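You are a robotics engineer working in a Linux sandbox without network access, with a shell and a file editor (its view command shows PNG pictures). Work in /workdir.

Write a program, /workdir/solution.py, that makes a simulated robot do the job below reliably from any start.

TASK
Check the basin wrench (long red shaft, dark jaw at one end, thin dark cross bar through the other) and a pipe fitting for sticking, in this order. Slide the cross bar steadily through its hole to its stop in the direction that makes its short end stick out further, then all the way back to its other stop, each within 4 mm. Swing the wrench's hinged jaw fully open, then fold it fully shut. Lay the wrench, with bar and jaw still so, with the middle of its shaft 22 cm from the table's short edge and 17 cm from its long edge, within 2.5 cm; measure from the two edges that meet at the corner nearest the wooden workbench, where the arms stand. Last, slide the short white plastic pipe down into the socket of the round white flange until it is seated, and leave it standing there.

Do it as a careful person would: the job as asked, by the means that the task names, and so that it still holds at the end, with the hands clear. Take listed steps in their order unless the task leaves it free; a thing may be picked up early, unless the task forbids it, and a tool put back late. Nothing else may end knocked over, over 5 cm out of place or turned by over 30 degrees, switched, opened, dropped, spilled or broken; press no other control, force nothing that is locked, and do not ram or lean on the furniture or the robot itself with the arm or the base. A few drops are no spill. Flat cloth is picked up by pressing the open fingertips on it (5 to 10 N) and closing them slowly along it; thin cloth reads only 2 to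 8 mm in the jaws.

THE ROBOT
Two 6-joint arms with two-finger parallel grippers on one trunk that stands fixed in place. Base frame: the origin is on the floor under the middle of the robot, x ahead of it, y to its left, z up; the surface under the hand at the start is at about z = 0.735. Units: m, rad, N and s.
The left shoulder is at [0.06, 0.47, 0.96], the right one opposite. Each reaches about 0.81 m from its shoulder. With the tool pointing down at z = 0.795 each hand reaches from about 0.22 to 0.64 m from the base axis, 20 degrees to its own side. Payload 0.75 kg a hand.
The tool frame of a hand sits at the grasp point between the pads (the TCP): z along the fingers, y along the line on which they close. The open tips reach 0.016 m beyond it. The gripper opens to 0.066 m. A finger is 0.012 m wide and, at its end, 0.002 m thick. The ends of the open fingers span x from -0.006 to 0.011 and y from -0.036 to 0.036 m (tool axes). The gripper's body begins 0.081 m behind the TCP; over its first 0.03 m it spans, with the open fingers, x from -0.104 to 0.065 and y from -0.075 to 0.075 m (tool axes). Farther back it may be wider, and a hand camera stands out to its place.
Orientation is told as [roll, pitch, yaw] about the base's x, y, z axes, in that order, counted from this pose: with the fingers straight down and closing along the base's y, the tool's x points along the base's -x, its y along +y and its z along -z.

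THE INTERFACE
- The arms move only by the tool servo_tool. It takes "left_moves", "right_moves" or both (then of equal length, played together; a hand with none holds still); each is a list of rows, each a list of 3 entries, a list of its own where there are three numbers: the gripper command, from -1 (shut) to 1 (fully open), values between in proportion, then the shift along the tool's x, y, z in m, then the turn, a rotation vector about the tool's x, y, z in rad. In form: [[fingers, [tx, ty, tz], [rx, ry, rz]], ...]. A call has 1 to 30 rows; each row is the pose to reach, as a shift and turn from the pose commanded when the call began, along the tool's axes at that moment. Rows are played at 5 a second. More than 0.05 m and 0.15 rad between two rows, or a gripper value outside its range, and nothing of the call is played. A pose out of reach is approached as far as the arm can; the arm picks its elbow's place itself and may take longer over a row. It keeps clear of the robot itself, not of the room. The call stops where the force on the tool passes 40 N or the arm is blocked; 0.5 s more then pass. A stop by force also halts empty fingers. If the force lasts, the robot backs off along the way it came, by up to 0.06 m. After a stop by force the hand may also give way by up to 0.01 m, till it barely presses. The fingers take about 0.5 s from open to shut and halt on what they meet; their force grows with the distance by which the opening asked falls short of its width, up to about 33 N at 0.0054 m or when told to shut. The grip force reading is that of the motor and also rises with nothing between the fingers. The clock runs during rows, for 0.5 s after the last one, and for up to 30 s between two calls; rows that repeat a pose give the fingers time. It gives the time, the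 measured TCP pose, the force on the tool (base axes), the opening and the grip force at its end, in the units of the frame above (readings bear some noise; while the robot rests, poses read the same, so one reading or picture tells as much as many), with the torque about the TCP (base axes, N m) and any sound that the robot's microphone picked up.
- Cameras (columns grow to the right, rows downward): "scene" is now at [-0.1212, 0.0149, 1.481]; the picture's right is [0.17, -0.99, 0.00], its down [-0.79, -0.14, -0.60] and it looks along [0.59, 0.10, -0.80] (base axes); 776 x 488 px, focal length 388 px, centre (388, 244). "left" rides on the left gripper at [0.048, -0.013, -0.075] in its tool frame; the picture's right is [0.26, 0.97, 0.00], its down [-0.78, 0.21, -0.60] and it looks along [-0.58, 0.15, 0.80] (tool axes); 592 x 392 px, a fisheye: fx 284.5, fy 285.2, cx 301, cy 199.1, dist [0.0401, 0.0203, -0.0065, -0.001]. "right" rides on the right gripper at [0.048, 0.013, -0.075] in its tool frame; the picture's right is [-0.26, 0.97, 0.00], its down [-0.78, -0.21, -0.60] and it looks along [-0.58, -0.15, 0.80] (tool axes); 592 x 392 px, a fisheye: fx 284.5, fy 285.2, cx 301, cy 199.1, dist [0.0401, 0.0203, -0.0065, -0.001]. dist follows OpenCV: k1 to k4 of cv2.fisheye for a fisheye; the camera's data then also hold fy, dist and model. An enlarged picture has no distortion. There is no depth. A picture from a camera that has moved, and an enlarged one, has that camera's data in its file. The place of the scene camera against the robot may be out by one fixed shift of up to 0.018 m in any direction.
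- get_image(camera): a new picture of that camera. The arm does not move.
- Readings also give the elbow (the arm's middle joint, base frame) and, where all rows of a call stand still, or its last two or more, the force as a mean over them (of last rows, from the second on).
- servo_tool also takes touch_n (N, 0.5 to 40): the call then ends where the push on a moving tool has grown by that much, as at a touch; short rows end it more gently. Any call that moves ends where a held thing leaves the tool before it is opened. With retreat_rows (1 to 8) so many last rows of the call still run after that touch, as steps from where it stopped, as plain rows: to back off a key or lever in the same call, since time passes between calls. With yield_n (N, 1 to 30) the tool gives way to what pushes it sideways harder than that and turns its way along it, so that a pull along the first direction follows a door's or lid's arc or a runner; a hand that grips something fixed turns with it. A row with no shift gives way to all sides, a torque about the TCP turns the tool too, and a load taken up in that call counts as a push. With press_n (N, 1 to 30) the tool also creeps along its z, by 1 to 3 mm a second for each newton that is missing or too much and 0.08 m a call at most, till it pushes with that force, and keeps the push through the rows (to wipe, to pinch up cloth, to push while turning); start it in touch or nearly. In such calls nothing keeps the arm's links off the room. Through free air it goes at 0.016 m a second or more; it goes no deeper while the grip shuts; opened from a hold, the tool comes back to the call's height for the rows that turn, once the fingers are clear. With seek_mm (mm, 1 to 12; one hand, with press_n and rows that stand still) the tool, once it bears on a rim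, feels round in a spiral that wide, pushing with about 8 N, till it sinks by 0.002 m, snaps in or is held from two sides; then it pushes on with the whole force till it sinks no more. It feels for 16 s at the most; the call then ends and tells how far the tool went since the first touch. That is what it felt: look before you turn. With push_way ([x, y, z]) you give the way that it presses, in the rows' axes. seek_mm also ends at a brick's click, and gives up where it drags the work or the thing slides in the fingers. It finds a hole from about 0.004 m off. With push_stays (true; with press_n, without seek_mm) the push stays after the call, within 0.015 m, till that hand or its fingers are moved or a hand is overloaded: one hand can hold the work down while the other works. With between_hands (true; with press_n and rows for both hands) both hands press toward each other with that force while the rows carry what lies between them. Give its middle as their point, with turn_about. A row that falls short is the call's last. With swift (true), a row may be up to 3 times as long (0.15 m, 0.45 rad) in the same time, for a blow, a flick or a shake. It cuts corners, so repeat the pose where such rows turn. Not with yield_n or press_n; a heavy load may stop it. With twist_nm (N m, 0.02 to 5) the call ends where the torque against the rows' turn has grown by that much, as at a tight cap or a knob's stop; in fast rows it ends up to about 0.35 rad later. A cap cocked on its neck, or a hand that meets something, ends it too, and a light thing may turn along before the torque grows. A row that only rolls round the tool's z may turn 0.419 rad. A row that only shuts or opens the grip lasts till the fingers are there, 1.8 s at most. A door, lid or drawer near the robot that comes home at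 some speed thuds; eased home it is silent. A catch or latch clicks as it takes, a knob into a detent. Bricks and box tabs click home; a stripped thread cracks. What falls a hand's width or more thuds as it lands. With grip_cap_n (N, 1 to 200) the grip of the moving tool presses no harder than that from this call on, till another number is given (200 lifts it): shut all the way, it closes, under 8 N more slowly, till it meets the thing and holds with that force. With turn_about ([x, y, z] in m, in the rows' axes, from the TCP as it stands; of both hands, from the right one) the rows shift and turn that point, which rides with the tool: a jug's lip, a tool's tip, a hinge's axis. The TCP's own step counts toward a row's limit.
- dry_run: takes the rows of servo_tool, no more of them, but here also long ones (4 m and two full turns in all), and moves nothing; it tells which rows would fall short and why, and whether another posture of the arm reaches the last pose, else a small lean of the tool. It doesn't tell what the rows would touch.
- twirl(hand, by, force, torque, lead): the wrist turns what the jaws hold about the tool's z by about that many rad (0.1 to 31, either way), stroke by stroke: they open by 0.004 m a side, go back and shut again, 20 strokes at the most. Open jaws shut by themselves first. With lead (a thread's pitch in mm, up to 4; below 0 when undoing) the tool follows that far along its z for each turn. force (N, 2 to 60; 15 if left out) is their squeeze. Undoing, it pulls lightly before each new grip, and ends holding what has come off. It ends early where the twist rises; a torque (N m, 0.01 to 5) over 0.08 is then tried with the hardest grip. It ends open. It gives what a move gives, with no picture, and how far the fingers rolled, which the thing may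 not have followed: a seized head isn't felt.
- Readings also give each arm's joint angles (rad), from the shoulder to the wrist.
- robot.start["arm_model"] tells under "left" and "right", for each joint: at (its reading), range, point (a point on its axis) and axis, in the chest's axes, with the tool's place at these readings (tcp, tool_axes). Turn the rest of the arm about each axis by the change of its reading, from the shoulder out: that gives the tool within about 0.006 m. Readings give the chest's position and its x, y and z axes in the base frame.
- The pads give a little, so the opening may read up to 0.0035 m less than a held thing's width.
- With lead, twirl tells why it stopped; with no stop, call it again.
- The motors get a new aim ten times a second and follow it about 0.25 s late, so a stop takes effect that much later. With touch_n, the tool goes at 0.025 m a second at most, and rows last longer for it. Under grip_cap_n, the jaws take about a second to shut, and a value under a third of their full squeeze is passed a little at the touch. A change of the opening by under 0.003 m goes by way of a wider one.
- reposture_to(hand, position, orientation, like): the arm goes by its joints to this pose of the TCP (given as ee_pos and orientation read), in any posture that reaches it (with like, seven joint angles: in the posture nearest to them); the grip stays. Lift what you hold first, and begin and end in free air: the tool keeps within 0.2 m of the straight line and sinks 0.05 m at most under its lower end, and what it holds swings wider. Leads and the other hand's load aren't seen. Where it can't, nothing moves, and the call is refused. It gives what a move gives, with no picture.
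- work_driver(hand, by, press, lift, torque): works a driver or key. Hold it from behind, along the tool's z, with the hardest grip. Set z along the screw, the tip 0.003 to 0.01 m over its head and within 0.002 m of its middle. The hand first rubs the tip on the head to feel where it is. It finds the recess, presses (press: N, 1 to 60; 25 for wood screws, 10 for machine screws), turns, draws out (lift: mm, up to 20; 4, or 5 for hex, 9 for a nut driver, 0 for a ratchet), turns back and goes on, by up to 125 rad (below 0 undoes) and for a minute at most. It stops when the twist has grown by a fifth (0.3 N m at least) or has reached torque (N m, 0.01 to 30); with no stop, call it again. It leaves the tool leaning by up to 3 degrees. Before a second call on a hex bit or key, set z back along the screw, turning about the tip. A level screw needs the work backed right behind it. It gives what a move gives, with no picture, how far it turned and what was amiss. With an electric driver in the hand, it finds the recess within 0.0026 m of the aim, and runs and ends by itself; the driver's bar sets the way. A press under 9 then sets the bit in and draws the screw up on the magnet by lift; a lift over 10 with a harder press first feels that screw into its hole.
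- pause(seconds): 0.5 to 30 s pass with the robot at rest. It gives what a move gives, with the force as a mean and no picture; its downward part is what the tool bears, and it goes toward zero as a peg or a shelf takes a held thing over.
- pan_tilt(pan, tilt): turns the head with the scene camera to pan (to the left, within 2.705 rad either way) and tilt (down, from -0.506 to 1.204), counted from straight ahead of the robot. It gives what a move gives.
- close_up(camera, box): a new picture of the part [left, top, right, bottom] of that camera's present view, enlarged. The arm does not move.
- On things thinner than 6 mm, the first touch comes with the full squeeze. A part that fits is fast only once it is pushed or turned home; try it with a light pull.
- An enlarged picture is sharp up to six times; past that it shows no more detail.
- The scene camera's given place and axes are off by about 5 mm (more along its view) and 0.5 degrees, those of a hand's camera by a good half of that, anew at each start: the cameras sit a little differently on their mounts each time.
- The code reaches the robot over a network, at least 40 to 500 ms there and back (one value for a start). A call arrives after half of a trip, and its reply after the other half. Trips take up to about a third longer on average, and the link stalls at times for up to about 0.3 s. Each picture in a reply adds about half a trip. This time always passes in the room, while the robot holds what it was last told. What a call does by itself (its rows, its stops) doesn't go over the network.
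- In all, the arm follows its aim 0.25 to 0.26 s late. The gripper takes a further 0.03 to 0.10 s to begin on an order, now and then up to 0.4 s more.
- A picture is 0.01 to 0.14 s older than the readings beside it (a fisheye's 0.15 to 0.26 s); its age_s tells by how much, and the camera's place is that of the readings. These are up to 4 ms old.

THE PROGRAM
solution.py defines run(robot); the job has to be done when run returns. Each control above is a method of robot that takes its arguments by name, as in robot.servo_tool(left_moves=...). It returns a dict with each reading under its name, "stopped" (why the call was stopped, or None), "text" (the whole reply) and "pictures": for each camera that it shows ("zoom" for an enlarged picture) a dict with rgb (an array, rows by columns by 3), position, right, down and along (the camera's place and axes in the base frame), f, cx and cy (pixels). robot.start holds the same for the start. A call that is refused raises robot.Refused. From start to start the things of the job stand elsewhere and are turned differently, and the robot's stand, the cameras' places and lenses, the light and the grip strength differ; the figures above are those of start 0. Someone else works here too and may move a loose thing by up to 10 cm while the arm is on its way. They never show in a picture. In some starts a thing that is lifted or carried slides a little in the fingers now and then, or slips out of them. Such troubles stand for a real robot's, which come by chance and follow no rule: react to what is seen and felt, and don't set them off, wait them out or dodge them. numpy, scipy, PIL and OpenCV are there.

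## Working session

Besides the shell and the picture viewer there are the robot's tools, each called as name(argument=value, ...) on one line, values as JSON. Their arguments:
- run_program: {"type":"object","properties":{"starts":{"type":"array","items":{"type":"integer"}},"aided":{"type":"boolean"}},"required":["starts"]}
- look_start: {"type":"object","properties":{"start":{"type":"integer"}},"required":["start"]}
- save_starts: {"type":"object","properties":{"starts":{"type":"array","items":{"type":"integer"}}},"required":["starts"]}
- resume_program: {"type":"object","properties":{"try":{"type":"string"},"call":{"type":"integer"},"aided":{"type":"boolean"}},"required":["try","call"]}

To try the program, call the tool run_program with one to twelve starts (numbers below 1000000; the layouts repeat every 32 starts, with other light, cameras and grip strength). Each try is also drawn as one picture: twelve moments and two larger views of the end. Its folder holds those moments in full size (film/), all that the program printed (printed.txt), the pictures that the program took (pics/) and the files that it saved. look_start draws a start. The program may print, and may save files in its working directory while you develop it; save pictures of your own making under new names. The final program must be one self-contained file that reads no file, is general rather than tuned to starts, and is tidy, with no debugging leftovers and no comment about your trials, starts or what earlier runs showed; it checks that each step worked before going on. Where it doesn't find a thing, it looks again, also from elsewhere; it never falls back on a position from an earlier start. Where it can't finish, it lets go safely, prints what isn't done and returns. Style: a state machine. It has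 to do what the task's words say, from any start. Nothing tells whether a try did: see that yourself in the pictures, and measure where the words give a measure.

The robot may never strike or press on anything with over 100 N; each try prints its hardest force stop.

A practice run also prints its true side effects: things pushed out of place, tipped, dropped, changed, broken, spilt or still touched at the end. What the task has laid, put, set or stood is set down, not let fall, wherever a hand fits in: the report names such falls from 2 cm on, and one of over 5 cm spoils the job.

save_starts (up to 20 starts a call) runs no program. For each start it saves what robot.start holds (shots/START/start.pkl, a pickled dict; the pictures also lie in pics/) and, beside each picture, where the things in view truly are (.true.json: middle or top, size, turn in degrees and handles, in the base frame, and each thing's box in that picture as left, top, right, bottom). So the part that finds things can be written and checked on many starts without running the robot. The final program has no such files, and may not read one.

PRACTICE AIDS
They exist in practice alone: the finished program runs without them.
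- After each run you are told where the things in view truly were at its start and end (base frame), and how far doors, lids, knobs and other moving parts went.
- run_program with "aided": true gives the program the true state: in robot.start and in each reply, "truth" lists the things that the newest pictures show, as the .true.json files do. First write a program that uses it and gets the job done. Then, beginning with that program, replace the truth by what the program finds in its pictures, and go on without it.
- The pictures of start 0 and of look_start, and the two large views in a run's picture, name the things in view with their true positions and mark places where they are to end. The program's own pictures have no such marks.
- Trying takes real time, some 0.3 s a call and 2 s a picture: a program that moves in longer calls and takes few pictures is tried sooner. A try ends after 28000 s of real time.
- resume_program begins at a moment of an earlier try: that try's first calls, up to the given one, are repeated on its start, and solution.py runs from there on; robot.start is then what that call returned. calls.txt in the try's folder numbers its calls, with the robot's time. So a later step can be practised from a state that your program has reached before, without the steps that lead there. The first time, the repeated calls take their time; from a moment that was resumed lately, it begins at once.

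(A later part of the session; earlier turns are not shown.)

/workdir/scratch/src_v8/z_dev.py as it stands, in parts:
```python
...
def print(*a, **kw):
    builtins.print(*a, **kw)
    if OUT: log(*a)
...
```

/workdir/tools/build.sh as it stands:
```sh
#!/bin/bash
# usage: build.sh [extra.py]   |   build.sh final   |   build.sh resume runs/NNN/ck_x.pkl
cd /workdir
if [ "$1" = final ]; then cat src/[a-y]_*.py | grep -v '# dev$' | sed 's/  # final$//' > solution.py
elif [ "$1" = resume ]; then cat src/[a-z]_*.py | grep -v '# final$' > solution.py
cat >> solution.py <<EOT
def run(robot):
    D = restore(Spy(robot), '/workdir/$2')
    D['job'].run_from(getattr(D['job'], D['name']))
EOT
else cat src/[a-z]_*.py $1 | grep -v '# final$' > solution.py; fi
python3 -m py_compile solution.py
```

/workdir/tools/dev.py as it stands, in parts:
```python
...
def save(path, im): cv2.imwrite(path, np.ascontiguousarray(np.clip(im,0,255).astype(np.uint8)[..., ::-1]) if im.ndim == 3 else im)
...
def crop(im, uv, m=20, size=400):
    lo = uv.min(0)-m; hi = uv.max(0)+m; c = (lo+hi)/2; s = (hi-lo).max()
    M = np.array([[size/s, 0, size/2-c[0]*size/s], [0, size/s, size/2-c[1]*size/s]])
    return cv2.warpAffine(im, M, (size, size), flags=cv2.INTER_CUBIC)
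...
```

```bash
cd /workdir && grep -n "push_home" -B8 -A14 runs/055_start229/out.txt | cut -c1-220; tail -c 2500 runs/055_start229/trace.txt
```

```text
116-   down [-0.4 -0.2 -0.8  0.8  2.  -0.9]
117-   held 0.0196 [-0.1  0.3 -0.8  2.3  0.9  0.4] W 327,-214,745 y82 t0 | 0.0002 | 2.0 | P 432,-215,746 y-3 t1 | F 380,-293,751 y-90 t0
118-== find_socket W 327,-214,745 y82 t0 | 0.0002 | 2.0 | P 402,-299,841 y172 t90 | F 380,-293,751 y-90 t0
119-   pipe [ 2.  -0.8  0.4  0.  -7.6] 0.9
120-   socket [ 0.7  1.3 -1.4] [0.96, 0.83]
121-   off [20.2 -6.1 18.3]  P 400,-299,840 y-149 t89 | F 380,-293,751 y-90 t0
122-== enter_socket W 327,-214,745 y82 t0 | 0.0002 | 2.0 | P 400,-299,840 y-149 t89 | F 380,-293,751 y-90 t0
123-   weave [-1.6 -0.4 -4.9]  P 392,-295,816 y173 t75 | F 379,-293,751 y-90 t0
124:== push_home W 327,-214,745 y82 t0 | 0.0002 | 2.0 | P 392,-295,816 y173 t75 | F 379,-293,751 y-90 t0
125-   in [ 1.   1.  -0.3 -0.2  4.5  1.1] W 327,-214,745 y82 t0 | 0.0002 | 2.0 | P 379,-292,808 y-166 t89 | F 378,-292,751 y-90 t0
126-   in [  2.3   1.7  -0.9   0.2 -11.7  10.6] W 327,-214,745 y82 t0 | 0.0002 | 2.0 | P 380,-291,796 y-153 t90 | F 380,-291,751 y-89 t0
127-   socket [1.5 1.6 0.6] [1.0, 0.85]
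128-Trouble: the right arm was stopped: it fell short
129-== recover W 327,-214,745 y82 t0 | 0.0002 | 2.0 | P 381,-290,796 y-95 t90 | F 381,-290,751 y-89 t0
130-== survey W 327,-214,745 y82 t0 | 0.0002 | 2.0 | P 381,-290,796 y-95 t90 | F 381,-290,751 y-89 t0
131-   track basin wrench [(0.34, 0.67, [0.0, -1.0, 0.0, 3.0])]
132-   parts [0.69, 0.71, 0.7] [0.1 0.1 0.  1.1 0.4 7.9] slide 0.5 jaw 3.6 1.7 0.87
133-   track flange [(0.41, 0.77, [0.0, 0.0, 0.0, 0.0])]
134-   stands [ 386.7 -286.8   -0.5    2.     7.2] [0.9, 0.84, 0.92]
135-== check_all W 327,-214,745 y82 t0 | 0.0002 | 2.0 | P 381,-290,796 y-95 t90 | F 381,-290,751 y-89 t0
136-   stands [ 386.7 -286.8   -0.5    2.     7.3] [0.9, 0.84, 0.92]
137-   track basin wrench [(0.28, 0.67, [-0.0, -1.0, 0.0, 2.0])]
138-   parts [0.68, 0.72, 0.7] [0.1 0.1 0.  1.1 0.4 7.9] slide 0.6 jaw 3.7 1.7 0.87
 14.7] T=[0.1, 0.41, 0.12] w=0.0196 g=33.1 
171 close_up {'camera': 'right', 'box': [120, 0, 480, 340]} t=None 1.22 times; it has an f, cx and cy of its own
172 servo_tool {} t=414.3 right p=[0.3663, -0.2928, 0.8128] o=[-0.031, 0.855, 2.934] F=[-0.1, -1.2, 0.2] T=[0.08, 0.13, 0.0] w=0.0197 g=32.9 
173 servo_tool {} t=416.2 right p=[0.3665, -0.2923, 0.8126] o=[-0.028, 0.854, 2.944] F=[-1.5, 1.1, -2.5] T=[-0.14, -0.29, -0.25] w=0.0446 g=0.2 
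174 servo_tool {} t=417.8 right p=[0.341, -0.2866, 0.8341] o=[-0.03, 0.852, 2.946] F=[7.1, 8.0, -9.9] T=[0.06, 0.08, 0.09] w=0.0446 g=0.1 right hand out of reach, approached as far as the arm can: row 4 (row 4: the arm would meet the robot's body; short by 0.009 m and 0.0 rad)
175 servo_tool {} t=419.0 right p=[0.3421, -0.2854, 0.838] o=[-0.047, 0.859, 2.934] F=[1.3, 4.6, -10.5] T=[-0.06, -0.14, 0.02] w=0.0446 g=0.0 
176 servo_tool {} t=420.6 right p=[0.3424, -0.2854, 0.8387] o=[-0.051, 0.86, 2.93] F=[0.6, 7.4, -8.1] T=[-0.16, -0.17, -0.19] w=0.0594 g=0.1 
177 servo_tool {} t=422.6 right p=[0.3433, -0.2838, 0.9021] o=[-0.099, 0.871, 2.899] F=[1.3, -1.0, -10.6] T=[0.22, 0.18, 0.37] w=0.0594 g=0.1 
178 servo_tool {} t=424.4 right p=[0.3434, -0.2837, 0.9029] o=[-0.101, 0.874, 2.899] F=[2.0, -1.6, -7.5] T=[0.23, 0.26, 0.29] w=0.0656 g=0.1 
179 servo_tool {} t=432.8 right p=[0.258, -0.5381, 1.1296] o=[-0.464, -0.344, 0.427] F=[3.1, 0.3, -8.5] T=[-0.15, -0.34, 0.13] w=0.0656 g=0.0 
180 servo_tool {} t=435.5 right p=[0.2918, -0.5545, 1.0494] o=[0.021, -0.04, -0.021] F=[-9.2, 4.0, -8.4] T=[-0.09, -0.32, 0.04] w=0.0656 g=0.1 
181 close_up {'camera': 'scene', 'box': [252, 215, 523, 372]} t=None 2.86 times; it has an f, cx and cy of its own
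182 close_up {'camera': 'scene', 'box': [388, 214, 659, 372]} t=None 2.86 times; it has an f, cx and cy of its own
183 close_up {'camera': 'scene', 'box': [117, 215, 388, 372]} t=None 2.86 times; it has an f, cx and cy of its own
184 close_up {'camera': 'scene', 'box': [391, 250, 581, 394]} t=None 3.39 times; it has an f, cx and cy of its own
185 close_up {'camera': 'scene', 'box': [471, 274, 527, 313]} t=None 12.51 times; it has an f, cx and cy of its own
186 close_up {'camera': 'scene', 'box': [439, 252, 570, 343]} t=None 5.36 times; it has an f, cx and cy of its own
187 close_up {'camera': 'scene', 'box': [439, 252, 570, 343]} t=None 5.36 times; it has an f, cx and cy of its own
188 close_up {'camera': 'scene', 'box': [391, 250, 581, 394]} t=None 3.39 times; it has an f, cx and cy of its own
```

```bash
cd /workdir && cp -r src scratch/src_v9 && tools/build.sh final && python3 tools/unused.py; wc -l solution.py; grep -n -i "dev\b\|log(\|keep(\|truth\|open(" solution.py | head; md5sum solution.py
```

```text
unused {}
undefined ['trouble']
local unused merit {'view'}
local unused adopt {'views'}
local unused merit {'view'}
local unused on_table {'yaws'}
190     L = np.log(cv2.GaussianBlur(rgb.astype(np.float32), (0, 0), 1.0) + 6)
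474         """How far the hand keeps from the robot's stand and the arm's own foot."""
609             pixels = np.sign(pixels) * softness * np.sqrt(np.log1p((pixels / softness) ** 2))
653     keep = np.flatnonzero(ok)[::max(1, int(ok.sum()) // 80)]
654     return a[keep], b[keep]
721         L = np.log(rgb + 6.0) - np.log(white + 6.0)
883         L = np.log(rgb + 6.0) - np.log(white + 6.0)
990         L = np.log(rgb + 6.0) - np.log(white + 6.0)
1107             L = (np.log(rgb + 6.0) - np.log(view.white + 6.0)).astype(np.float32)
1132         """How far discs (x, y, the height of their bottom, radius) keep from the clutter."""
1137         """How far points must keep over the table to pass the tall things; it falls off steeply beside them."""
1482             marks = [(thing, thing.x) for thing in (self.wrench, self.flange) if bench.confirm(thing)]
1489             self.line_up(arm, views, [thing for thing, x in marks if bench.confirm(thing) and norm((thing.x - x)[:2]) < 0.003])
1690         """Tells, and keeps in mind, whether the scene camera shows the pipe seated."""
longest line 153
1899 solution.py
190:    L = np.log(cv2.GaussianBlur(rgb.astype(np.float32), (0, 0), 1.0) + 6)
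721:        L = np.log(rgb + 6.0) - np.log(white + 6.0)
883:        L = np.log(rgb + 6.0) - np.log(white + 6.0)
990:        L = np.log(rgb + 6.0) - np.log(white + 6.0)
1107:            L = (np.log(rgb + 6.0) - np.log(view.white + 6.0)).astype(np.float32)
a7c4d935f852a9713ef58e8e16420274  solution.py
```

run_program(starts=[233,234,235,236,237,238,239,240,241,242,243,244])

```text
start 233: the program ran to its end; ended at 371 s after 173 calls; force stops 0; side effects: none; picture: runs/056_start233/film.png
truly, at the start (base frame, m): wrench cross bar middle [0.279, 0.003, 0.744], slid to 0.008 (shut 0.0, open 0.03); wrench jaw middle [0.498, 0.17, 0.746], turned to 0.2 degrees (shut 0.0, open 60.0); basin wrench middle [0.39, 0.075, 0.745], turned 46.0 degrees; white pipe stub middle [0.387, -0.086, 0.746], turned -31.0 degrees; socket flange middle [0.495, -0.028, 0.751], turned 36.0 degrees; bagged supply tube middle [0.379, 0.251, 0.745], turned 43.0 degrees; rubber eraser block middle [0.552, -0.177, 0.747], turned 35.0 degrees; large roller wheel middle [0.537, 0.104, 0.747], turned to 0.7 degrees (shut 0.0, open 360.0); square key middle [0.58, -0.175, 0.742], turned -56.0 degrees; rubber stopper middle [0.574, -0.202, 0.746], turned 45.0 degrees; carpenter pencil middle [0.604, -0.139, 0.741], turned 27.0 degrees; brass slug middle [0.6, -0.157, 0.741], turned 45.0 degrees; steel coupler middle [0.604, -0.177, 0.744], turned 45.0 degrees; midget wrench pouch middle [0.622, 0.021, 0.738], turned 44.0 degrees; brad box middle [0.604, 0.317, 0.746], turned 108.0 degrees; rubber washer middle [0.623, -0.156, 0.74], turned 45.0 degrees
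truly, at the end (base frame, m): wrench cross bar middle [0.282, 0.039, 0.744], slid to 0.0 (shut 0.0, open 0.03); wrench jaw middle [0.558, 0.057, 0.746], turned to 0.0 degrees (shut 0.0, open 60.0); basin wrench middle [0.416, 0.034, 0.745], turned 14.0 degrees; white pipe stub middle [0.495, -0.025, 0.796], turned -66.0 degrees; socket flange middle [0.495, -0.025, 0.751], turned 35.0 degrees; bagged supply tube middle [0.379, 0.251, 0.745], turned 43.0 degrees
truly, parts that move: wrench cross bar slides from 0 (shut) to 30 (open) mm: 8 at the start, -0 to 30 on the way, 0 at the end; wrench jaw turns from 0 (shut) to 60 (open) degrees: 0.2 at the start, -0 to 60 on the way, 0 at the end; large roller wheel turns from 0 (shut) to 360 (open) degrees: 0.7 at the start, 0.7 to 0.7 on the way, 0.7 at the end; small roller wheel turns from 0 (shut) to 360 (open) degrees: 0.4 at the start, 0.4 to 0.4 on the way, 0.4 at the end; left tool box latch turns from 0 (shut) to 100 (open) degrees: 84 at the start, 84 to 84 on the way, 84 at the end
The job is done.

start 234: the program ran to its end; ended at 491 s after 225 calls; force stops 0; side effects: none; picture: runs/056_start234/film.png
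truly, at the start (base frame, m): wrench cross bar middle [0.323, 0.077, 0.744], slid to 0.008 (shut 0.0, open 0.03); wrench jaw middle [0.542, 0.244, 0.746], turned to 0.2 degrees (shut 0.0, open 60.0); basin wrench middle [0.433, 0.149, 0.745], turned 46.0 degrees; white pipe stub middle [0.3, -0.055, 0.746], turned -35.0 degrees; socket flange middle [0.451, -0.003, 0.751], turned 16.0 degrees; bagged supply tube middle [0.379, 0.251, 0.745], turned 43.0 degrees; brad box middle [0.604, 0.317, 0.746], turned 108.0 degrees; solder spool middle [0.681, 0.29, 0.756], turned 5.0 degrees; rubber eraser block middle [0.552, -0.177, 0.747], turned 35.0 degrees; large roller wheel middle [0.536, 0.103, 0.747], turned to 0.8 degrees (shut 0.0, open 360.0); square key middle [0.58, -0.175, 0.742], turned -56.0 degrees; rubber stopper middle [0.574, -0.202, 0.746], turned 45.0 degrees; carpenter pencil middle [0.604, -0.139, 0.741], turned 27.0 degrees; torpedo level middle [0.683, 0.198, 0.747], turned 136.0 degrees; steel coupler middle [0.604, -0.177, 0.744], turned 45.0 degrees; rubber washer middle [0.623, -0.156, 0.74], turned 45.0 degrees
truly, at the end (base frame, m): wrench cross bar middle [0.279, 0.055, 0.744], slid to 0.0002 (shut 0.0, open 0.03); wrench jaw middle [0.555, 0.053, 0.746], turned to 0.0 degrees (shut 0.0, open 60.0); basin wrench middle [0.412, 0.04, 0.745], turned 10.0 degrees; white pipe stub middle [0.441, -0.02, 0.796], turned 105.0 degrees; socket flange middle [0.441, -0.02, 0.751], turned 15.0 degrees; bagged supply tube middle [0.378, 0.253, 0.745], turned 42.0 degrees
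truly, parts that move: wrench cross bar slides from 0 (shut) to 30 (open) mm: 8 at the start, -0 to 30 on the way, 0.2 at the end; wrench jaw turns from 0 (shut) to 60 (open) degrees: 0.2 at the start, -0 to 60 on the way, 0 at the end; large roller wheel turns from 0 (shut) to 360 (open) degrees: 0.8 at the start, 0.8 to 0.8 on the way, 0.8 at the end; small roller wheel turns from 0 (shut) to 360 (open) degrees: 0.1 at the start, 0.1 to 0.1 on the way, 0.1 at the end; left tool box latch turns from 0 (shut) to 100 (open) degrees: 84 at the start, 84 to 84 on the way, 84 at the end
Trouble: the left arm was stopped: stopped in row 20 (left hand): the held thing left the tool; the commanded pose is now the measured one
Trouble: the basin wrench is not where it was
The job is done.

start 235: the program ran to its end; ended at 474 s after 192 calls; force stops 0; side effects: none; picture: runs/056_start235/film.png
truly, at the start (base frame, m): wrench cross bar middle [0.235, 0.009, 0.744], slid to 0.008 (shut 0.0, open 0.03); wrench jaw middle [0.454, 0.176, 0.746], turned to 0.2 degrees (shut 0.0, open 60.0); basin wrench middle [0.346, 0.08, 0.745], turned 46.0 degrees; white pipe stub middle [0.348, -0.066, 0.746], turned -176.0 degrees; socket flange middle [0.47, 0.016, 0.751], turned 144.0 degrees; bagged supply tube middle [0.379, 0.251, 0.745], turned 43.0 degrees; brad box middle [0.604, 0.317, 0.746], turned 108.0 degrees; rubber eraser block middle [0.552, -0.177, 0.747], turned 35.0 degrees; square key middle [0.58, -0.175, 0.742], turned -56.0 degrees; rubber stopper middle [0.574, -0.202, 0.746], turned 45.0 degrees; brass slug middle [0.6, -0.157, 0.741], turned 45.0 degrees; carpenter pencil middle [0.604, -0.139, 0.741], turned 27.0 degrees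; large roller wheel middle [0.537, 0.104, 0.747], turned to 0.7 degrees (shut 0.0, open 360.0); steel coupler middle [0.604, -0.177, 0.744], turned 45.0 degrees; solder spool middle [0.681, 0.29, 0.756], turned 5.0 degrees; rubber washer middle [0.623, -0.156, 0.74], turned 45.0 degrees
truly, at the end (base frame, m): wrench cross bar middle [0.318, -0.047, 0.744], slid to 0.0001 (shut 0.0, open 0.03); wrench jaw middle [0.501, 0.16, 0.746], turned to -0.0 degrees (shut 0.0, open 60.0); basin wrench middle [0.417, 0.043, 0.745], turned 59.0 degrees; folding table top [0.778, -0.141, 0.735], turned -45.0 degrees; white pipe stub middle [0.473, 0.016, 0.796], turned 102.0 degrees; socket flange middle [0.473, 0.016, 0.751], turned 144.0 degrees; bagged supply tube middle [0.379, 0.251, 0.745], turned 43.0 degrees
truly, parts that move: wrench cross bar slides from 0 (shut) to 30 (open) mm: 8 at the start, -0 to 30 on the way, 0.1 at the end; wrench jaw turns from 0 (shut) to 60 (open) degrees: 0.2 at the start, 0 to 60 on the way, -0 at the end; large roller wheel turns from 0 (shut) to 360 (open) degrees: 0.7 at the start, 0.7 to 0.7 on the way, 0.7 at the end; small roller wheel turns from 0 (shut) to 360 (open) degrees: 0.4 at the start, 0.4 to 0.4 on the way, 0.4 at the end; left tool box latch turns from 0 (shut) to 100 (open) degrees: 84 at the start, 84 to 84 on the way, 84 at the end
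Trouble: the basin wrench is not where it was
The job is done.

start 236: the program ran to its end; ended at 501 s after 221 calls; force stops 0; side effects: none; picture: runs/056_start236/film.png
truly, at the start (base frame, m): wrench cross bar middle [0.241, 0.063, 0.744], slid to 0.008 (shut 0.0, open 0.03); wrench jaw middle [0.46, 0.229, 0.746], turned to 0.2 degrees (shut 0.0, open 60.0); basin wrench middle [0.352, 0.134, 0.745], turned 46.0 degrees; white pipe stub middle [0.351, -0.069, 0.746], turned 53.0 degrees; socket flange middle [0.501, -0.068, 0.751], turned -131.0 degrees; bagged supply tube middle [0.379, 0.251, 0.745], turned 43.0 degrees; brad box middle [0.604, 0.317, 0.746], turned 108.0 degrees; large roller wheel middle [0.537, 0.104, 0.747], turned to 0.7 degrees (shut 0.0, open 360.0); rubber eraser block middle [0.552, -0.177, 0.747], turned 35.0 degrees; solder spool middle [0.681, 0.29, 0.756], turned 5.0 degrees; rubber stopper middle [0.574, -0.202, 0.746], turned 45.0 degrees; carpenter pencil middle [0.604, -0.139, 0.741], turned 27.0 degrees; midget wrench pouch middle [0.622, 0.021, 0.738], turned 44.0 degrees; steel coupler middle [0.604, -0.177, 0.744], turned 45.0 degrees; spline roller middle [0.625, 0.099, 0.747], turned -3.0 degrees; large socket middle [0.636, -0.143, 0.748], turned 45.0 degrees
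truly, at the end (base frame, m): wrench cross bar middle [0.276, 0.059, 0.744], slid to 0.0008 (shut 0.0, open 0.03); wrench jaw middle [0.552, 0.045, 0.746], turned to 0.1 degrees (shut 0.0, open 60.0); basin wrench middle [0.407, 0.039, 0.745], turned 8.0 degrees; folding table top [0.778, -0.141, 0.735], turned -45.0 degrees; white pipe stub middle [0.5, -0.065, 0.796], turned -74.0 degrees; socket flange middle [0.5, -0.065, 0.751], turned -131.0 degrees; bagged supply tube middle [0.379, 0.251, 0.745], turned 43.0 degrees
truly, parts that move: wrench cross bar slides from 0 (shut) to 30 (open) mm: 8 at the start, -0 to 28.7 on the way, 0.8 at the end; wrench jaw turns from 0 (shut) to 60 (open) degrees: 0.2 at the start, -0 to 60 on the way, 0.1 at the end; large roller wheel turns from 0 (shut) to 360 (open) degrees: 0.7 at the start, 0.7 to 0.7 on the way, 0.7 at the end; small roller wheel turns from 0 (shut) to 360 (open) degrees: 0.4 at the start, 0.4 to 0.4 on the way, 0.4 at the end; left tool box latch turns from 0 (shut) to 100 (open) degrees: 84 at the start, 84 to 84 on the way, 84 at the end
Trouble: the wrench is unclear
The job is done.

start 237: the program ran to its end; ended at 374 s after 156 calls; force stops 0; side effects: none; picture: runs/056_start237/film.png
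truly, at the start (base frame, m): wrench cross bar middle [0.231, 0.023, 0.744], slid to 0.008 (shut 0.0, open 0.03); wrench jaw middle [0.45, 0.19, 0.746], turned to 0.2 degrees (shut 0.0, open 60.0); basin wrench middle [0.342, 0.095, 0.745], turned 46.0 degrees; white pipe stub middle [0.438, -0.064, 0.746], turned -138.0 degrees; socket flange middle [0.438, 0.072, 0.751], turned 30.0 degrees; bagged supply tube middle [0.344, 0.286, 0.745], turned 43.0 degrees; brad box middle [0.569, 0.353, 0.746], turned 108.0 degrees; large roller wheel middle [0.501, 0.14, 0.747], turned to 0.7 degrees (shut 0.0, open 360.0); solder spool middle [0.645, 0.325, 0.756], turned 5.0 degrees; spline roller middle [0.59, 0.135, 0.747], turned -3.0 degrees; torpedo level middle [0.647, 0.234, 0.747], turned 136.0 degrees; rubber eraser block middle [0.517, -0.142, 0.747], turned 35.0 degrees; large screwdriver middle [0.604, 0.193, 0.748], turned 153.0 degrees; square key middle [0.544, -0.14, 0.742], turned -56.0 degrees; rubber stopper middle [0.539, -0.167, 0.746], turned 45.0 degrees; bagged drain plug middle [0.73, 0.245, 0.775], turned -45.0 degrees
truly, at the end (base frame, m): wrench cross bar middle [0.296, -0.035, 0.744], slid to 0.0009 (shut 0.0, open 0.03); wrench jaw middle [0.433, 0.205, 0.746], turned to 0.0 degrees (shut 0.0, open 60.0); basin wrench middle [0.374, 0.073, 0.745], turned 71.0 degrees; white pipe stub middle [0.44, 0.07, 0.796], turned 148.0 degrees; socket flange middle [0.44, 0.07, 0.751], turned 29.0 degrees; bagged supply tube middle [0.344, 0.286, 0.745], turned 43.0 degrees
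truly, parts that move: wrench cross bar slides from 0 (shut) to 30 (open) mm: 8 at the start, -0 to 30 on the way, 0.9 at the end; wrench jaw turns from 0 (shut) to 60 (open) degrees: 0.2 at the start, -0 to 60 on the way, 0 at the end; large roller wheel turns from 0 (shut) to 360 (open) degrees: 0.7 at the start, 0.7 to 0.7 on the way, 0.7 at the end; left tool box latch turns from 0 (shut) to 100 (open) degrees: 84 at the start, 84 to 84 on the way, 84 at the end; small roller wheel turns from 0 (shut) to 360 (open) degrees: 0.4 at the start, 0.4 to 0.4 on the way, 0.4 at the end
The job is done.

start 238: the program ran to its end; ended at 587 s after 257 calls; force stops 0; side effects: none; picture: runs/056_start238/film.png
truly, at the start (base frame, m): wrench cross bar middle [0.267, 0.042, 0.744], slid to 0.008 (shut 0.0, open 0.03); wrench jaw middle [0.486, 0.209, 0.746], turned to 0.2 degrees (shut 0.0, open 60.0); basin wrench middle [0.378, 0.113, 0.745], turned 46.0 degrees; white pipe stub middle [0.325, -0.073, 0.746], turned 134.0 degrees; socket flange middle [0.449, 0.015, 0.751], turned 45.0 degrees; bagged supply tube middle [0.379, 0.251, 0.745], turned 43.0 degrees; brad box middle [0.604, 0.317, 0.746], turned 108.0 degrees; solder spool middle [0.681, 0.29, 0.756], turned 5.0 degrees; large roller wheel middle [0.537, 0.104, 0.747], turned to 0.7 degrees (shut 0.0, open 360.0); torpedo level middle [0.683, 0.198, 0.747], turned 136.0 degrees; spline roller middle [0.625, 0.099, 0.747], turned -3.0 degrees; large screwdriver middle [0.639, 0.158, 0.748], turned 153.0 degrees; bagged drain plug middle [0.765, 0.209, 0.775], turned -45.0 degrees; rubber eraser block middle [0.552, -0.177, 0.747], turned 35.0 degrees; square key middle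 [0.58, -0.175, 0.742], turned -56.0 degrees; rubber stopper middle [0.574, -0.202, 0.746], turned 45.0 degrees
truly, at the end (base frame, m): wrench cross bar middle [0.303, -0.034, 0.744], slid to 0.0 (shut 0.0, open 0.03); wrench jaw middle [0.517, 0.142, 0.746], turned to -0.0 degrees (shut 0.0, open 60.0); basin wrench middle [0.415, 0.04, 0.745], turned 50.0 degrees; folding table top [0.778, -0.141, 0.735], turned -45.0 degrees; white pipe stub middle [0.47, 0.011, 0.796], turned 106.0 degrees; socket flange middle [0.47, 0.011, 0.751], turned 47.0 degrees; bagged supply tube middle [0.379, 0.251, 0.745], turned 43.0 degrees
truly, parts that move: wrench cross bar slides from 0 (shut) to 30 (open) mm: 8 at the start, -0 to 28 on the way, 0 at the end; wrench jaw turns from 0 (shut) to 60 (open) degrees: 0.2 at the start, -0 to 60 on the way, -0 at the end; large roller wheel turns from 0 (shut) to 360 (open) degrees: 0.7 at the start, 0.7 to 0.7 on the way, 0.7 at the end; small roller wheel turns from 0 (shut) to 360 (open) degrees: 0.4 at the start, 0.4 to 0.4 on the way, 0.4 at the end; left tool box latch turns from 0 (shut) to 100 (open) degrees: 84 at the start, 84 to 84 on the way, 84 at the end
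The job is done.

start 239: the program ran to its end; ended at 494 s after 203 calls; force stops 0; side effects: none; picture: runs/056_start239/film.png
truly, at the start (base frame, m): wrench cross bar middle [0.239, 0.049, 0.744], slid to 0.008 (shut 0.0, open 0.03); wrench jaw middle [0.458, 0.216, 0.746], turned to 0.2 degrees (shut 0.0, open 60.0); basin wrench middle [0.35, 0.121, 0.745], turned 46.0 degrees; white pipe stub middle [0.301, -0.054, 0.746], turned -72.0 degrees; socket flange middle [0.512, -0.052, 0.751], turned 42.0 degrees; bagged supply tube middle [0.379, 0.251, 0.745], turned 43.0 degrees; brad box middle [0.604, 0.317, 0.746], turned 108.0 degrees; solder spool middle [0.681, 0.29, 0.756], turned 5.0 degrees; large roller wheel middle [0.537, 0.104, 0.747], turned to 0.7 degrees (shut 0.0, open 360.0); torpedo level middle [0.683, 0.198, 0.747], turned 136.0 degrees; spline roller middle [0.625, 0.099, 0.747], turned -3.0 degrees; rubber stopper middle [0.574, -0.202, 0.746], turned 45.0 degrees; bagged drain plug middle [0.765, 0.209, 0.775], turned -45.0 degrees; large screwdriver middle [0.639, 0.158, 0.748], turned 153.0 degrees; carpenter pencil middle [0.604, -0.139, 0.741], turned 27.0 degrees; steel coupler middle [0.604, -0.177, 0.744], turned 45.0 degrees
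truly, at the end (base frame, m): wrench cross bar middle [0.396, -0.094, 0.744], slid to 0.0 (shut 0.0, open 0.03); wrench jaw middle [0.415, 0.182, 0.746], turned to -0.0 degrees (shut 0.0, open 60.0); basin wrench middle [0.419, 0.037, 0.745], turned 97.0 degrees; folding table top [0.778, -0.141, 0.735], turned -45.0 degrees; white pipe stub middle [0.512, -0.052, 0.796], turned 102.0 degrees; socket flange middle [0.512, -0.052, 0.751], turned 42.0 degrees; bagged supply tube middle [0.379, 0.251, 0.745], turned 43.0 degrees
truly, parts that move: wrench cross bar slides from 0 (shut) to 30 (open) mm: 8 at the start, -0 to 30 on the way, 0 at the end; wrench jaw turns from 0 (shut) to 60 (open) degrees: 0.2 at the start, -0 to 60 on the way, -0 at the end; large roller wheel turns from 0 (shut) to 360 (open) degrees: 0.7 at the start, 0.7 to 0.7 on the way, 0.7 at the end; small roller wheel turns from 0 (shut) to 360 (open) degrees: 0.4 at the start, 0.4 to 0.4 on the way, 0.4 at the end; left tool box latch turns from 0 (shut) to 100 (open) degrees: 84 at the start, 84 to 84 on the way, 84 at the end
The job is done.

start 240: the program ran to its end; ended at 385 s after 173 calls; force stops 0; side effects: none; picture: runs/056_start240/film.png
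truly, at the start (base frame, m): wrench cross bar middle [0.298, 0.009, 0.744], slid to 0.008 (shut 0.0, open 0.03); wrench jaw middle [0.517, 0.176, 0.746], turned to 0.2 degrees (shut 0.0, open 60.0); basin wrench middle [0.409, 0.081, 0.745], turned 46.0 degrees; white pipe stub middle [0.456, -0.153, 0.746], turned 33.0 degrees; socket flange middle [0.453, -0.008, 0.751], turned -24.0 degrees; bagged supply tube middle [0.379, 0.251, 0.745], turned 43.0 degrees; large roller wheel middle [0.537, 0.104, 0.747], turned to 0.7 degrees (shut 0.0, open 360.0); brad box middle [0.604, 0.317, 0.746], turned 108.0 degrees; spline roller middle [0.625, 0.099, 0.747], turned -3.0 degrees; rubber eraser block middle [0.552, -0.177, 0.747], turned 35.0 degrees; square key middle [0.58, -0.175, 0.742], turned -56.0 degrees; torpedo level middle [0.683, 0.198, 0.747], turned 136.0 degrees; rubber stopper middle [0.574, -0.202, 0.746], turned 45.0 degrees; solder spool middle [0.681, 0.29, 0.756], turned 5.0 degrees; midget wrench pouch middle [0.622, 0.021, 0.738], turned 44.0 degrees; brass slug middle [0.6, -0.157, 0.741], turned 45.0 degrees
truly, at the end (base frame, m): wrench cross bar middle [0.312, -0.04, 0.744], slid to 0.0011 (shut 0.0, open 0.03); wrench jaw middle [0.509, 0.154, 0.746], turned to -0.0 degrees (shut 0.0, open 60.0); basin wrench middle [0.416, 0.044, 0.745], turned 55.0 degrees; white pipe stub middle [0.454, -0.008, 0.796], turned -22.0 degrees; socket flange middle [0.454, -0.008, 0.751], turned -25.0 degrees; bagged supply tube middle [0.379, 0.251, 0.745], turned 43.0 degrees
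truly, parts that move: wrench cross bar slides from 0 (shut) to 30 (open) mm: 8 at the start, -0 to 30 on the way, 1.1 at the end; wrench jaw turns from 0 (shut) to 60 (open) degrees: 0.2 at the start, -0 to 60 on the way, -0 at the end; large roller wheel turns from 0 (shut) to 360 (open) degrees: 0.7 at the start, 0.7 to 0.7 on the way, 0.7 at the end; small roller wheel turns from 0 (shut) to 360 (open) degrees: 0.4 at the start, 0.4 to 0.4 on the way, 0.4 at the end
The job is done.

start 241: the program ran to its end; ended at 522 s after 195 calls; force stops 0; side effects: screwdriver was pushed out of place; picture: runs/056_start241/film.png
truly, at the start (base frame, m): wrench cross bar middle [0.246, -0.012, 0.744], slid to 0.008 (shut 0.0, open 0.03); wrench jaw middle [0.465, 0.155, 0.746], turned to 0.2 degrees (shut 0.0, open 60.0); basin wrench middle [0.357, 0.06, 0.745], turned 46.0 degrees; white pipe stub middle [0.39, -0.124, 0.746], turned 102.0 degrees; socket flange middle [0.447, 0.02, 0.751], turned 87.0 degrees; bagged supply tube middle [0.379, 0.251, 0.745], turned 43.0 degrees; large roller wheel middle [0.537, 0.104, 0.747], turned to 0.7 degrees (shut 0.0, open 360.0); brad box middle [0.604, 0.318, 0.746], turned 108.0 degrees; spline roller middle [0.625, 0.1, 0.747], turned -3.0 degrees; rubber eraser block middle [0.552, -0.177, 0.747], turned 35.0 degrees; solder spool middle [0.681, 0.29, 0.756], turned 5.0 degrees; torpedo level middle [0.683, 0.199, 0.747], turned 136.0 degrees; rubber stopper middle [0.574, -0.202, 0.746], turned 45.0 degrees; midget wrench pouch middle [0.622, 0.021, 0.738], turned 44.0 degrees; large screwdriver middle [0.639, 0.158, 0.748], turned 153.0 degrees; carpenter pencil middle [0.604, -0.139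, 0.741], turned 27.0 degrees
truly, at the end (base frame, m): wrench cross bar middle [0.3, -0.042, 0.744], slid to 0.0003 (shut 0.0, open 0.03); wrench jaw middle [0.5, 0.148, 0.746], turned to -0.0 degrees (shut 0.0, open 60.0); basin wrench middle [0.406, 0.039, 0.745], turned 54.0 degrees; folding table top [0.778, -0.141, 0.735], turned -45.0 degrees; white pipe stub middle [0.477, 0.021, 0.796], turned 65.0 degrees; socket flange middle [0.477, 0.021, 0.751], turned 87.0 degrees; bagged supply tube middle [0.379, 0.251, 0.745], turned 43.0 degrees
truly, parts that move: wrench cross bar slides from 0 (shut) to 30 (open) mm: 8 at the start, -0 to 30 on the way, 0.3 at the end; wrench jaw turns from 0 (shut) to 60 (open) degrees: 0.2 at the start, 0 to 60 on the way, -0 at the end; large roller wheel turns from 0 (shut) to 360 (open) degrees: 0.7 at the start, 0.7 to 0.9 on the way, 0.9 at the end; small roller wheel turns from 0 (shut) to 360 (open) degrees: 0.4 at the start, 0.4 to 6.3 on the way, 6.3 at the end
Trouble: the basin wrench is not where it was
The job is done.

start 242: the program ran to its end; ended at 548 s after 230 calls; force stops 0; side effects: none; picture: runs/056_start242/film.png
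truly, at the start (base frame, m): wrench cross bar middle [0.338, -0.007, 0.744], slid to 0.008 (shut 0.0, open 0.03); wrench jaw middle [0.557, 0.159, 0.746], turned to 0.2 degrees (shut 0.0, open 60.0); basin wrench middle [0.449, 0.064, 0.745], turned 46.0 degrees; white pipe stub middle [0.394, -0.111, 0.746], turned -172.0 degrees; socket flange middle [0.491, -0.04, 0.751], turned 133.0 degrees; rubber eraser block middle [0.552, -0.177, 0.747], turned 35.0 degrees; rubber stopper middle [0.574, -0.202, 0.746], turned 45.0 degrees; square key middle [0.58, -0.175, 0.742], turned -56.0 degrees; dark nut middle [0.588, -0.166, 0.741], turned 45.0 degrees; bagged supply tube middle [0.379, 0.251, 0.745], turned 43.0 degrees; brass slug middle [0.6, -0.157, 0.741], turned 45.0 degrees; steel coupler middle [0.604, -0.177, 0.744], turned 45.0 degrees; carpenter pencil middle [0.604, -0.139, 0.741], turned 27.0 degrees; rubber washer middle [0.623, -0.156, 0.74], turned 45.0 degrees; large socket middle [0.636, -0.143, 0.748], turned 45.0 degrees; large roller wheel middle [0.537, 0.104, 0.747], turned to 0.7 degrees (shut 0.0, open 360.0)
truly, at the end (base frame, m): wrench cross bar middle [0.332, -0.065, 0.744], slid to 0.0001 (shut 0.0, open 0.03); wrench jaw middle [0.482, 0.167, 0.746], turned to 0.0 degrees (shut 0.0, open 60.0); basin wrench middle [0.416, 0.039, 0.745], turned 68.0 degrees; white pipe stub middle [0.489, -0.038, 0.796], turned -94.0 degrees; socket flange middle [0.49, -0.038, 0.751], turned 133.0 degrees; bagged supply tube middle [0.379, 0.251, 0.745], turned 43.0 degrees
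truly, parts that move: wrench cross bar slides from 0 (shut) to 30 (open) mm: 8 at the start, -0 to 30 on the way, 0.1 at the end; wrench jaw turns from 0 (shut) to 60 (open) degrees: 0.2 at the start, -0 to 60 on the way, 0 at the end; large roller wheel turns from 0 (shut) to 360 (open) degrees: 0.7 at the start, 0.7 to 0.7 on the way, 0.7 at the end; small roller wheel turns from 0 (shut) to 360 (open) degrees: 0.4 at the start, 0.4 to 0.4 on the way, 0.4 at the end
Trouble: the basin wrench is not where it was
Trouble: the right arm was stopped: stopped in row 1 (right hand): the held thing left the tool; the commanded pose is now the measured one
Trouble: the right arm was stopped: stopped in row 1 (right hand): the held thing left the tool; the commanded pose is now the measured one
The job is done.

start 243: the program ran to its end; ended at 337 s after 158 calls; force stops 0; side effects: none; picture: runs/056_start243/film.png
truly, at the start (base frame, m): wrench cross bar middle [0.304, 0.068, 0.744], slid to 0.008 (shut 0.0, open 0.03); wrench jaw middle [0.523, 0.234, 0.746], turned to 0.2 degrees (shut 0.0, open 60.0); basin wrench middle [0.415, 0.139, 0.745], turned 46.0 degrees; white pipe stub middle [0.384, -0.049, 0.746], turned -117.0 degrees; socket flange middle [0.511, 0.027, 0.751], turned -45.0 degrees; bagged supply tube middle [0.379, 0.251, 0.745], turned 43.0 degrees; brad box middle [0.604, 0.318, 0.746], turned 108.0 degrees; large roller wheel middle [0.537, 0.104, 0.747], turned to 0.7 degrees (shut 0.0, open 360.0); solder spool middle [0.681, 0.29, 0.756], turned 5.0 degrees; rubber eraser block middle [0.552, -0.177, 0.747], turned 35.0 degrees; torpedo level middle [0.683, 0.199, 0.747], turned 136.0 degrees; midget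 wrench pouch middle [0.622, 0.021, 0.738], turned 44.0 degrees; rubber stopper middle [0.574, -0.202, 0.746], turned 45.0 degrees; spline roller middle [0.625, 0.1, 0.747], turned -3.0 degrees; steel coupler middle [0.604, -0.176, 0.744], turned 45.0 degrees
truly, at the end (base frame, m): wrench cross bar middle [0.297, -0.021, 0.744], slid to 0.0001 (shut 0.0, open 0.03); wrench jaw middle [0.515, 0.149, 0.746], turned to 0.0 degrees (shut 0.0, open 60.0); basin wrench middle [0.41, 0.05, 0.745], turned 49.0 degrees; folding table top [0.778, -0.141, 0.735], turned -45.0 degrees; white pipe stub middle [0.513, 0.026, 0.796], turned -156.0 degrees; socket flange middle [0.513, 0.026, 0.751], turned -44.0 degrees; bagged supply tube middle [0.379, 0.251, 0.745], turned 43.0 degrees
truly, parts that move: wrench cross bar slides from 0 (shut) to 30 (open) mm: 8 at the start, -0 to 30 on the way, 0.1 at the end; wrench jaw turns from 0 (shut) to 60 (open) degrees: 0.2 at the start, -0 to 60 on the way, 0 at the end; large roller wheel turns from 0 (shut) to 360 (open) degrees: 0.7 at the start, 0.7 to 0.7 on the way, 0.7 at the end; small roller wheel turns from 0 (shut) to 360 (open) degrees: 0.4 at the start, 0.4 to 0.4 on the way, 0.4 at the end
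The job is done.

start 244: the program ran to its end; ended at 398 s after 176 calls; force stops 0; side effects: none; picture: runs/056_start244/film.png
truly, at the start (base frame, m): wrench cross bar middle [0.305, 0.009, 0.744], slid to 0.008 (shut 0.0, open 0.03); wrench jaw middle [0.524, 0.176, 0.746], turned to 0.2 degrees (shut 0.0, open 60.0); basin wrench middle [0.415, 0.08, 0.745], turned 46.0 degrees; white pipe stub middle [0.396, -0.102, 0.746], turned 132.0 degrees; socket flange middle [0.476, -0.046, 0.751], turned -156.0 degrees; bagged supply tube middle [0.379, 0.251, 0.745], turned 43.0 degrees; brad box middle [0.604, 0.317, 0.746], turned 108.0 degrees; rubber eraser block middle [0.552, -0.177, 0.747], turned 35.0 degrees; large roller wheel middle [0.537, 0.104, 0.747], turned to 0.7 degrees (shut 0.0, open 360.0); square key middle [0.58, -0.175, 0.742], turned -56.0 degrees; rubber stopper middle [0.574, -0.202, 0.746], turned 45.0 degrees; carpenter pencil middle [0.604, -0.139, 0.741], turned 27.0 degrees; brass slug middle [0.6, -0.157, 0.741], turned 45.0 degrees; steel coupler middle [0.604, -0.177, 0.744], turned 45.0 degrees; midget wrench pouch middle [0.622, 0.021, 0.738], turned 44.0 degrees; solder spool middle [0.681, 0.29, 0.756], turned 5.0 degrees
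truly, at the end (base frame, m): wrench cross bar middle [0.281, 0.048, 0.744], slid to 0.0004 (shut 0.0, open 0.03); wrench jaw middle [0.557, 0.053, 0.746], turned to -0.0 degrees (shut 0.0, open 60.0); basin wrench middle [0.414, 0.036, 0.745], turned 12.0 degrees; white pipe stub middle [0.474, -0.043, 0.796], turned -39.0 degrees; socket flange middle [0.474, -0.043, 0.751], turned -157.0 degrees; bagged supply tube middle [0.379, 0.251, 0.745], turned 43.0 degrees
truly, parts that move: wrench cross bar slides from 0 (shut) to 30 (open) mm: 8 at the start, -0 to 30 on the way, 0.4 at the end; wrench jaw turns from 0 (shut) to 60 (open) degrees: 0.2 at the start, -0 to 60 on the way, -0 at the end; large roller wheel turns from 0 (shut) to 360 (open) degrees: 0.7 at the start, 0.7 to 0.7 on the way, 0.7 at the end; small roller wheel turns from 0 (shut) to 360 (open) degrees: 0.4 at the start, 0.4 to 0.4 on the way, 0.4 at the end; left tool box latch turns from 0 (shut) to 100 (open) degrees: 84 at the start, 84 to 84 on the way, 84 at the end
The job is done.
```

View /workdir/runs/056_start241/film.png

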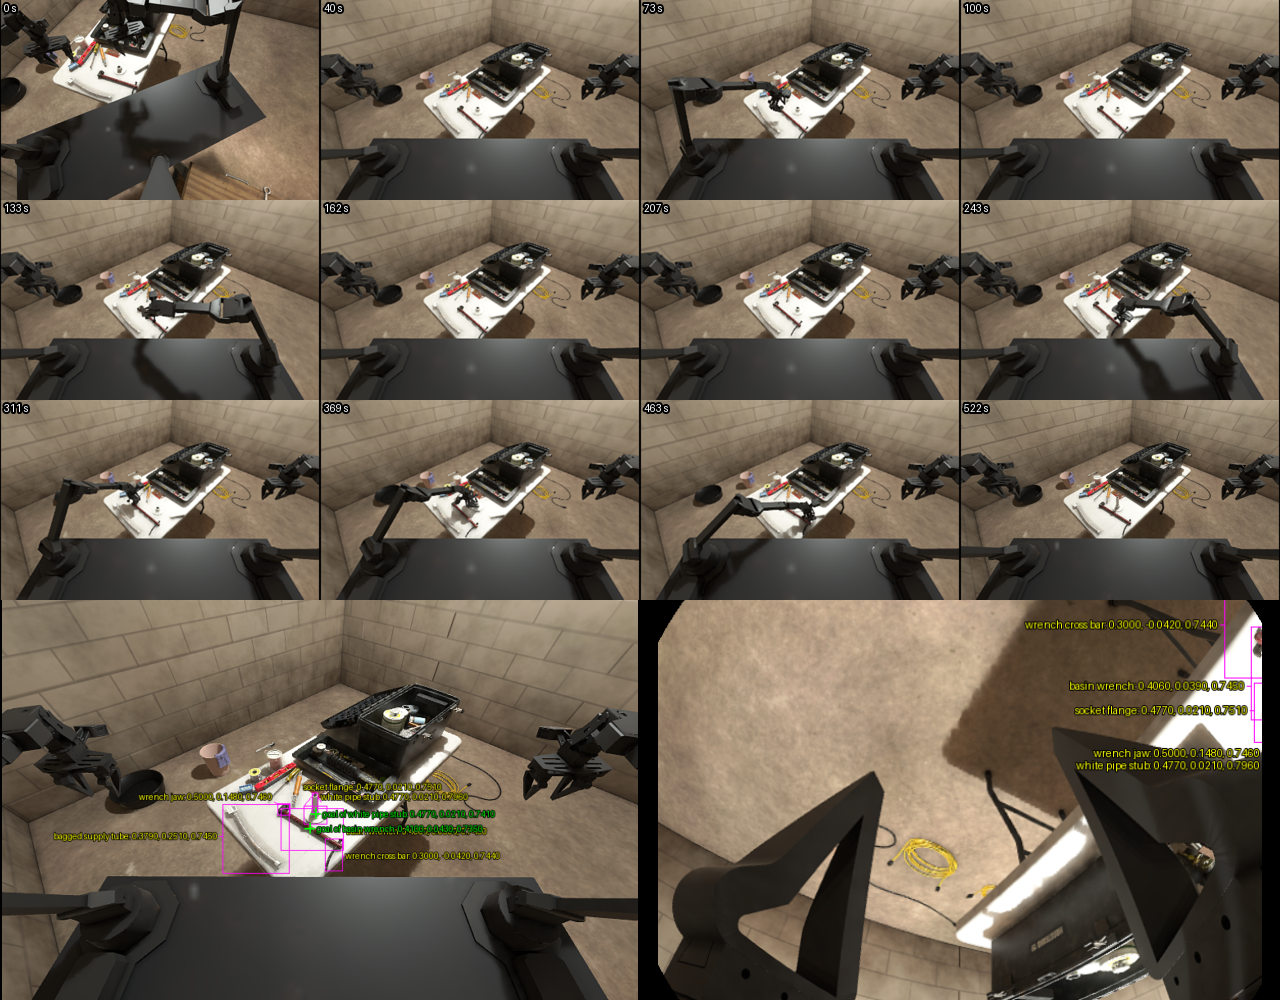

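```bash
cd /workdir && ls runs/056_start241 runs/056_start241/film; ls runs/056_start241/pics | wc -l; cat runs/056_start241/calls.txt | tr '\n' ';' | cut -c1-6000
```

```text
runs/056_start241:
calls.txt
film
film.png
pics
printed.txt
solution.py

runs/056_start241/film:
00_0s.png
01_40s.png
02_73s.png
03_100s.png
04_133s.png
05_162s.png
06_207s.png
07_243s.png
08_311s.png
09_369s.png
10_463s.png
11_522s.png
146
1 4.0 s servo_tool;2 9.3 s servo_tool;3 11.0 s pan_tilt;4 11.5 s close_up;5 12.5 s close_up;6 13.3 s close_up;7 14.1 s close_up;8 23.9 s close_up;9 39.4 s close_up;10 41.3 s close_up;11 46.7 s servo_tool;12 47.2 s close_up;13 51.2 s servo_tool;14 51.7 s close_up;15 54.6 s servo_tool;16 55.2 s close_up;17 58.8 s servo_tool;18 59.3 s close_up;19 64.8 s servo_tool;20 65.2 s close_up;21 69.0 s servo_tool;22 69.5 s close_up;23 72.5 s servo_tool;24 72.9 s close_up;25 77.4 s servo_tool;26 77.9 s close_up;27 82.7 s servo_tool;28 93.2 s close_up;29 95.0 s close_up;30 99.5 s close_up;31 101.5 s close_up;32 107.3 s servo_tool;33 107.8 s close_up;34 111.9 s servo_tool;35 112.4 s close_up;36 114.9 s servo_tool;37 115.3 s close_up;38 119.0 s servo_tool;39 119.4 s close_up;40 124.9 s servo_tool;41 125.4 s close_up;42 128.2 s servo_tool;43 128.7 s close_up;44 131.6 s servo_tool;45 132.1 s close_up;46 136.4 s servo_tool;47 136.8 s close_up;48 142.3 s servo_tool;49 153.1 s close_up;50 155.0 s close_up;51 159.7 s close_up;52 160.4 s close_up;53 161.2 s close_up;54 161.9 s close_up;55 163.9 s close_up;56 172.4 s close_up;57 178.1 s servo_tool;58 178.6 s close_up;59 185.0 s servo_tool;60 185.4 s close_up;61 192.7 s servo_tool;62 193.1 s close_up;63 193.9 s close_up;64 194.7 s close_up;65 195.5 s close_up;66 206.5 s close_up;67 208.6 s close_up;68 209.6 s close_up;69 218.1 s close_up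;70 223.6 s servo_tool;71 224.0 s close_up;72 230.3 s servo_tool;73 230.9 s close_up;74 233.8 s servo_tool;75 235.4 s servo_tool;76 237.3 s servo_tool;77 239.1 s servo_tool;78 240.9 s servo_tool;79 243.0 s servo_tool;80 248.4 s servo_tool;81 249.8 s servo_tool;82 252.2 s servo_tool;83 254.5 s servo_tool;84 256.5 s servo_tool;85 257.0 s close_up;86 259.8 s servo_tool;87 260.2 s close_up;88 263.1 s servo_tool;89 264.7 s servo_tool;90 266.5 s servo_tool;91 268.2 s servo_tool;92 270.0 s servo_tool;93 272.1 s servo_tool;94 278.4 s servo_tool;95 279.8 s servo_tool;96 281.8 s servo_tool;97 283.9 s servo_tool;98 285.9 s servo_tool;99 286.4 s close_up;100 293.9 s servo_tool;101 298.8 s servo_tool;102 299.4 s close_up;103 302.5 s servo_tool;104 304.1 s servo_tool;105 305.7 s servo_tool;106 307.3 s servo_tool;107 308.8 s servo_tool;108 310.8 s servo_tool;109 316.8 s servo_tool;110 317.3 s close_up;111 324.2 s servo_tool;112 325.6 s servo_tool;113 327.6 s servo_tool;114 329.8 s servo_tool;115 331.8 s servo_tool;116 332.3 s close_up;117 349.2 s servo_tool;118 350.4 s servo_tool;119 350.9 s close_up;120 353.1 s servo_tool;121 354.8 s servo_tool;122 356.5 s servo_tool;123 358.2 s servo_tool;124 359.8 s servo_tool;125 361.7 s servo_tool;126 363.7 s servo_tool;127 365.1 s servo_tool;128 366.9 s servo_tool;129 368.8 s servo_tool;130 370.9 s servo_tool;131 372.3 s servo_tool;132 374.3 s servo_tool;133 376.6 s servo_tool;134 378.5 s servo_tool;135 379.0 s close_up;136 382.7 s servo_tool;137 383.1 s close_up;138 386.3 s servo_tool;139 387.9 s servo_tool;140 389.5 s servo_tool;141 391.1 s servo_tool;142 393.0 s servo_tool;143 395.0 s servo_tool;144 397.0 s servo_tool;145 398.4 s servo_tool;146 401.2 s servo_tool;147 403.2 s servo_tool;148 405.2 s servo_tool;149 406.6 s servo_tool;150 408.5 s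 servo_tool;151 410.7 s servo_tool;152 412.7 s servo_tool;153 413.2 s close_up;154 420.6 s servo_tool;155 421.1 s close_up;156 422.9 s close_up;157 423.7 s close_up;158 424.5 s close_up;159 425.2 s close_up;160 427.0 s close_up;161 428.0 s close_up;162 439.7 s servo_tool;163 440.1 s close_up;164 446.9 s servo_tool;165 453.1 s servo_tool;166 453.6 s close_up;167 456.4 s servo_tool;168 458.1 s servo_tool;169 459.9 s servo_tool;170 461.5 s servo_tool;171 463.0 s servo_tool;172 465.1 s servo_tool;173 467.5 s servo_tool;174 473.9 s servo_tool;175 475.3 s servo_tool;176 475.9 s close_up;177 480.2 s servo_tool;178 482.1 s servo_tool;179 483.5 s servo_tool;180 485.0 s servo_tool;181 488.0 s servo_tool;182 491.1 s servo_tool;183 494.4 s servo_tool;184 496.1 s servo_tool;185 499.3 s servo_tool;186 499.9 s close_up;187 502.0 s servo_tool;188 504.0 s servo_tool;189 506.2 s servo_tool;190 508.2 s servo_tool;191 510.4 s servo_tool;192 517.8 s servo_tool;193 520.6 s servo_tool;194 521.1 s close_up;195 521.9 s close_up;
```

```bash
cd /workdir && python3 - <<'E'
from PIL import Image, ImageDraw
import glob
fs=sorted(glob.glob('runs/056_start241/film/*.png'))
print(Image.open(fs[1]).size)
W=Image.new('RGB',(4*440,3*400))
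for i,f in enumerate(fs):
    im=Image.open(f).convert('RGB'); s=im.size[0]/640
    c=im.crop([int(v*s) for v in (235,160,345,260)]).resize((440,400),Image.LANCZOS)
    ImageDraw.Draw(c).text((5,5),f.split('/')[-1],fill=(255,255,0))
    W.paste(c,((i%4)*440,(i//4)*400))
W.save('scratch/m241.png')
E
ls runs/056_start241/pics | grep png | tr '\n' ' '
```

```text
(640, 400)
000_left.png 000_right.png 000_scene.png 005_zoom.png 006_zoom.png 007_zoom.png 008_zoom.png 009_zoom.png 011_zoom.png 013_zoom.png 016_zoom.png 018_zoom.png 021_zoom.png 023_zoom.png 026_zoom.png 028_zoom.png 031_zoom.png 033_zoom.png 036_zoom.png 038_zoom.png 039_zoom.png 041_zoom.png 044_zoom.png 046_zoom.png 049_zoom.png 051_zoom.png 054_zoom.png 056_zoom.png 058_zoom.png 061_zoom.png 064_zoom.png 066_zoom.png 067_zoom.png 068_zoom.png 069_zoom.png 070_zoom.png 072_zoom.png 073_zoom.png 076_zoom.png 079_zoom.png 081_zoom.png 082_zoom.png 083_zoom.png 084_zoom.png 086_zoom.png 088_zoom.png 089_zoom.png 090_zoom.png 093_zoom.png 096_zoom.png 110_zoom.png 112_zoom.png 125_zoom.png 129_zoom.png 138_zoom.png 145_zoom.png 149_zoom.png 166_zoom.png 168_zoom.png 186_zoom.png 188_zoom.png 189_zoom.png 190_zoom.png 191_zoom.png 192_zoom.png 193_zoom.png 194_zoom.png 197_zoom.png 200_zoom.png 211_zoom.png 222_zoom.png 231_zoom.png 232_zoom.png 
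```

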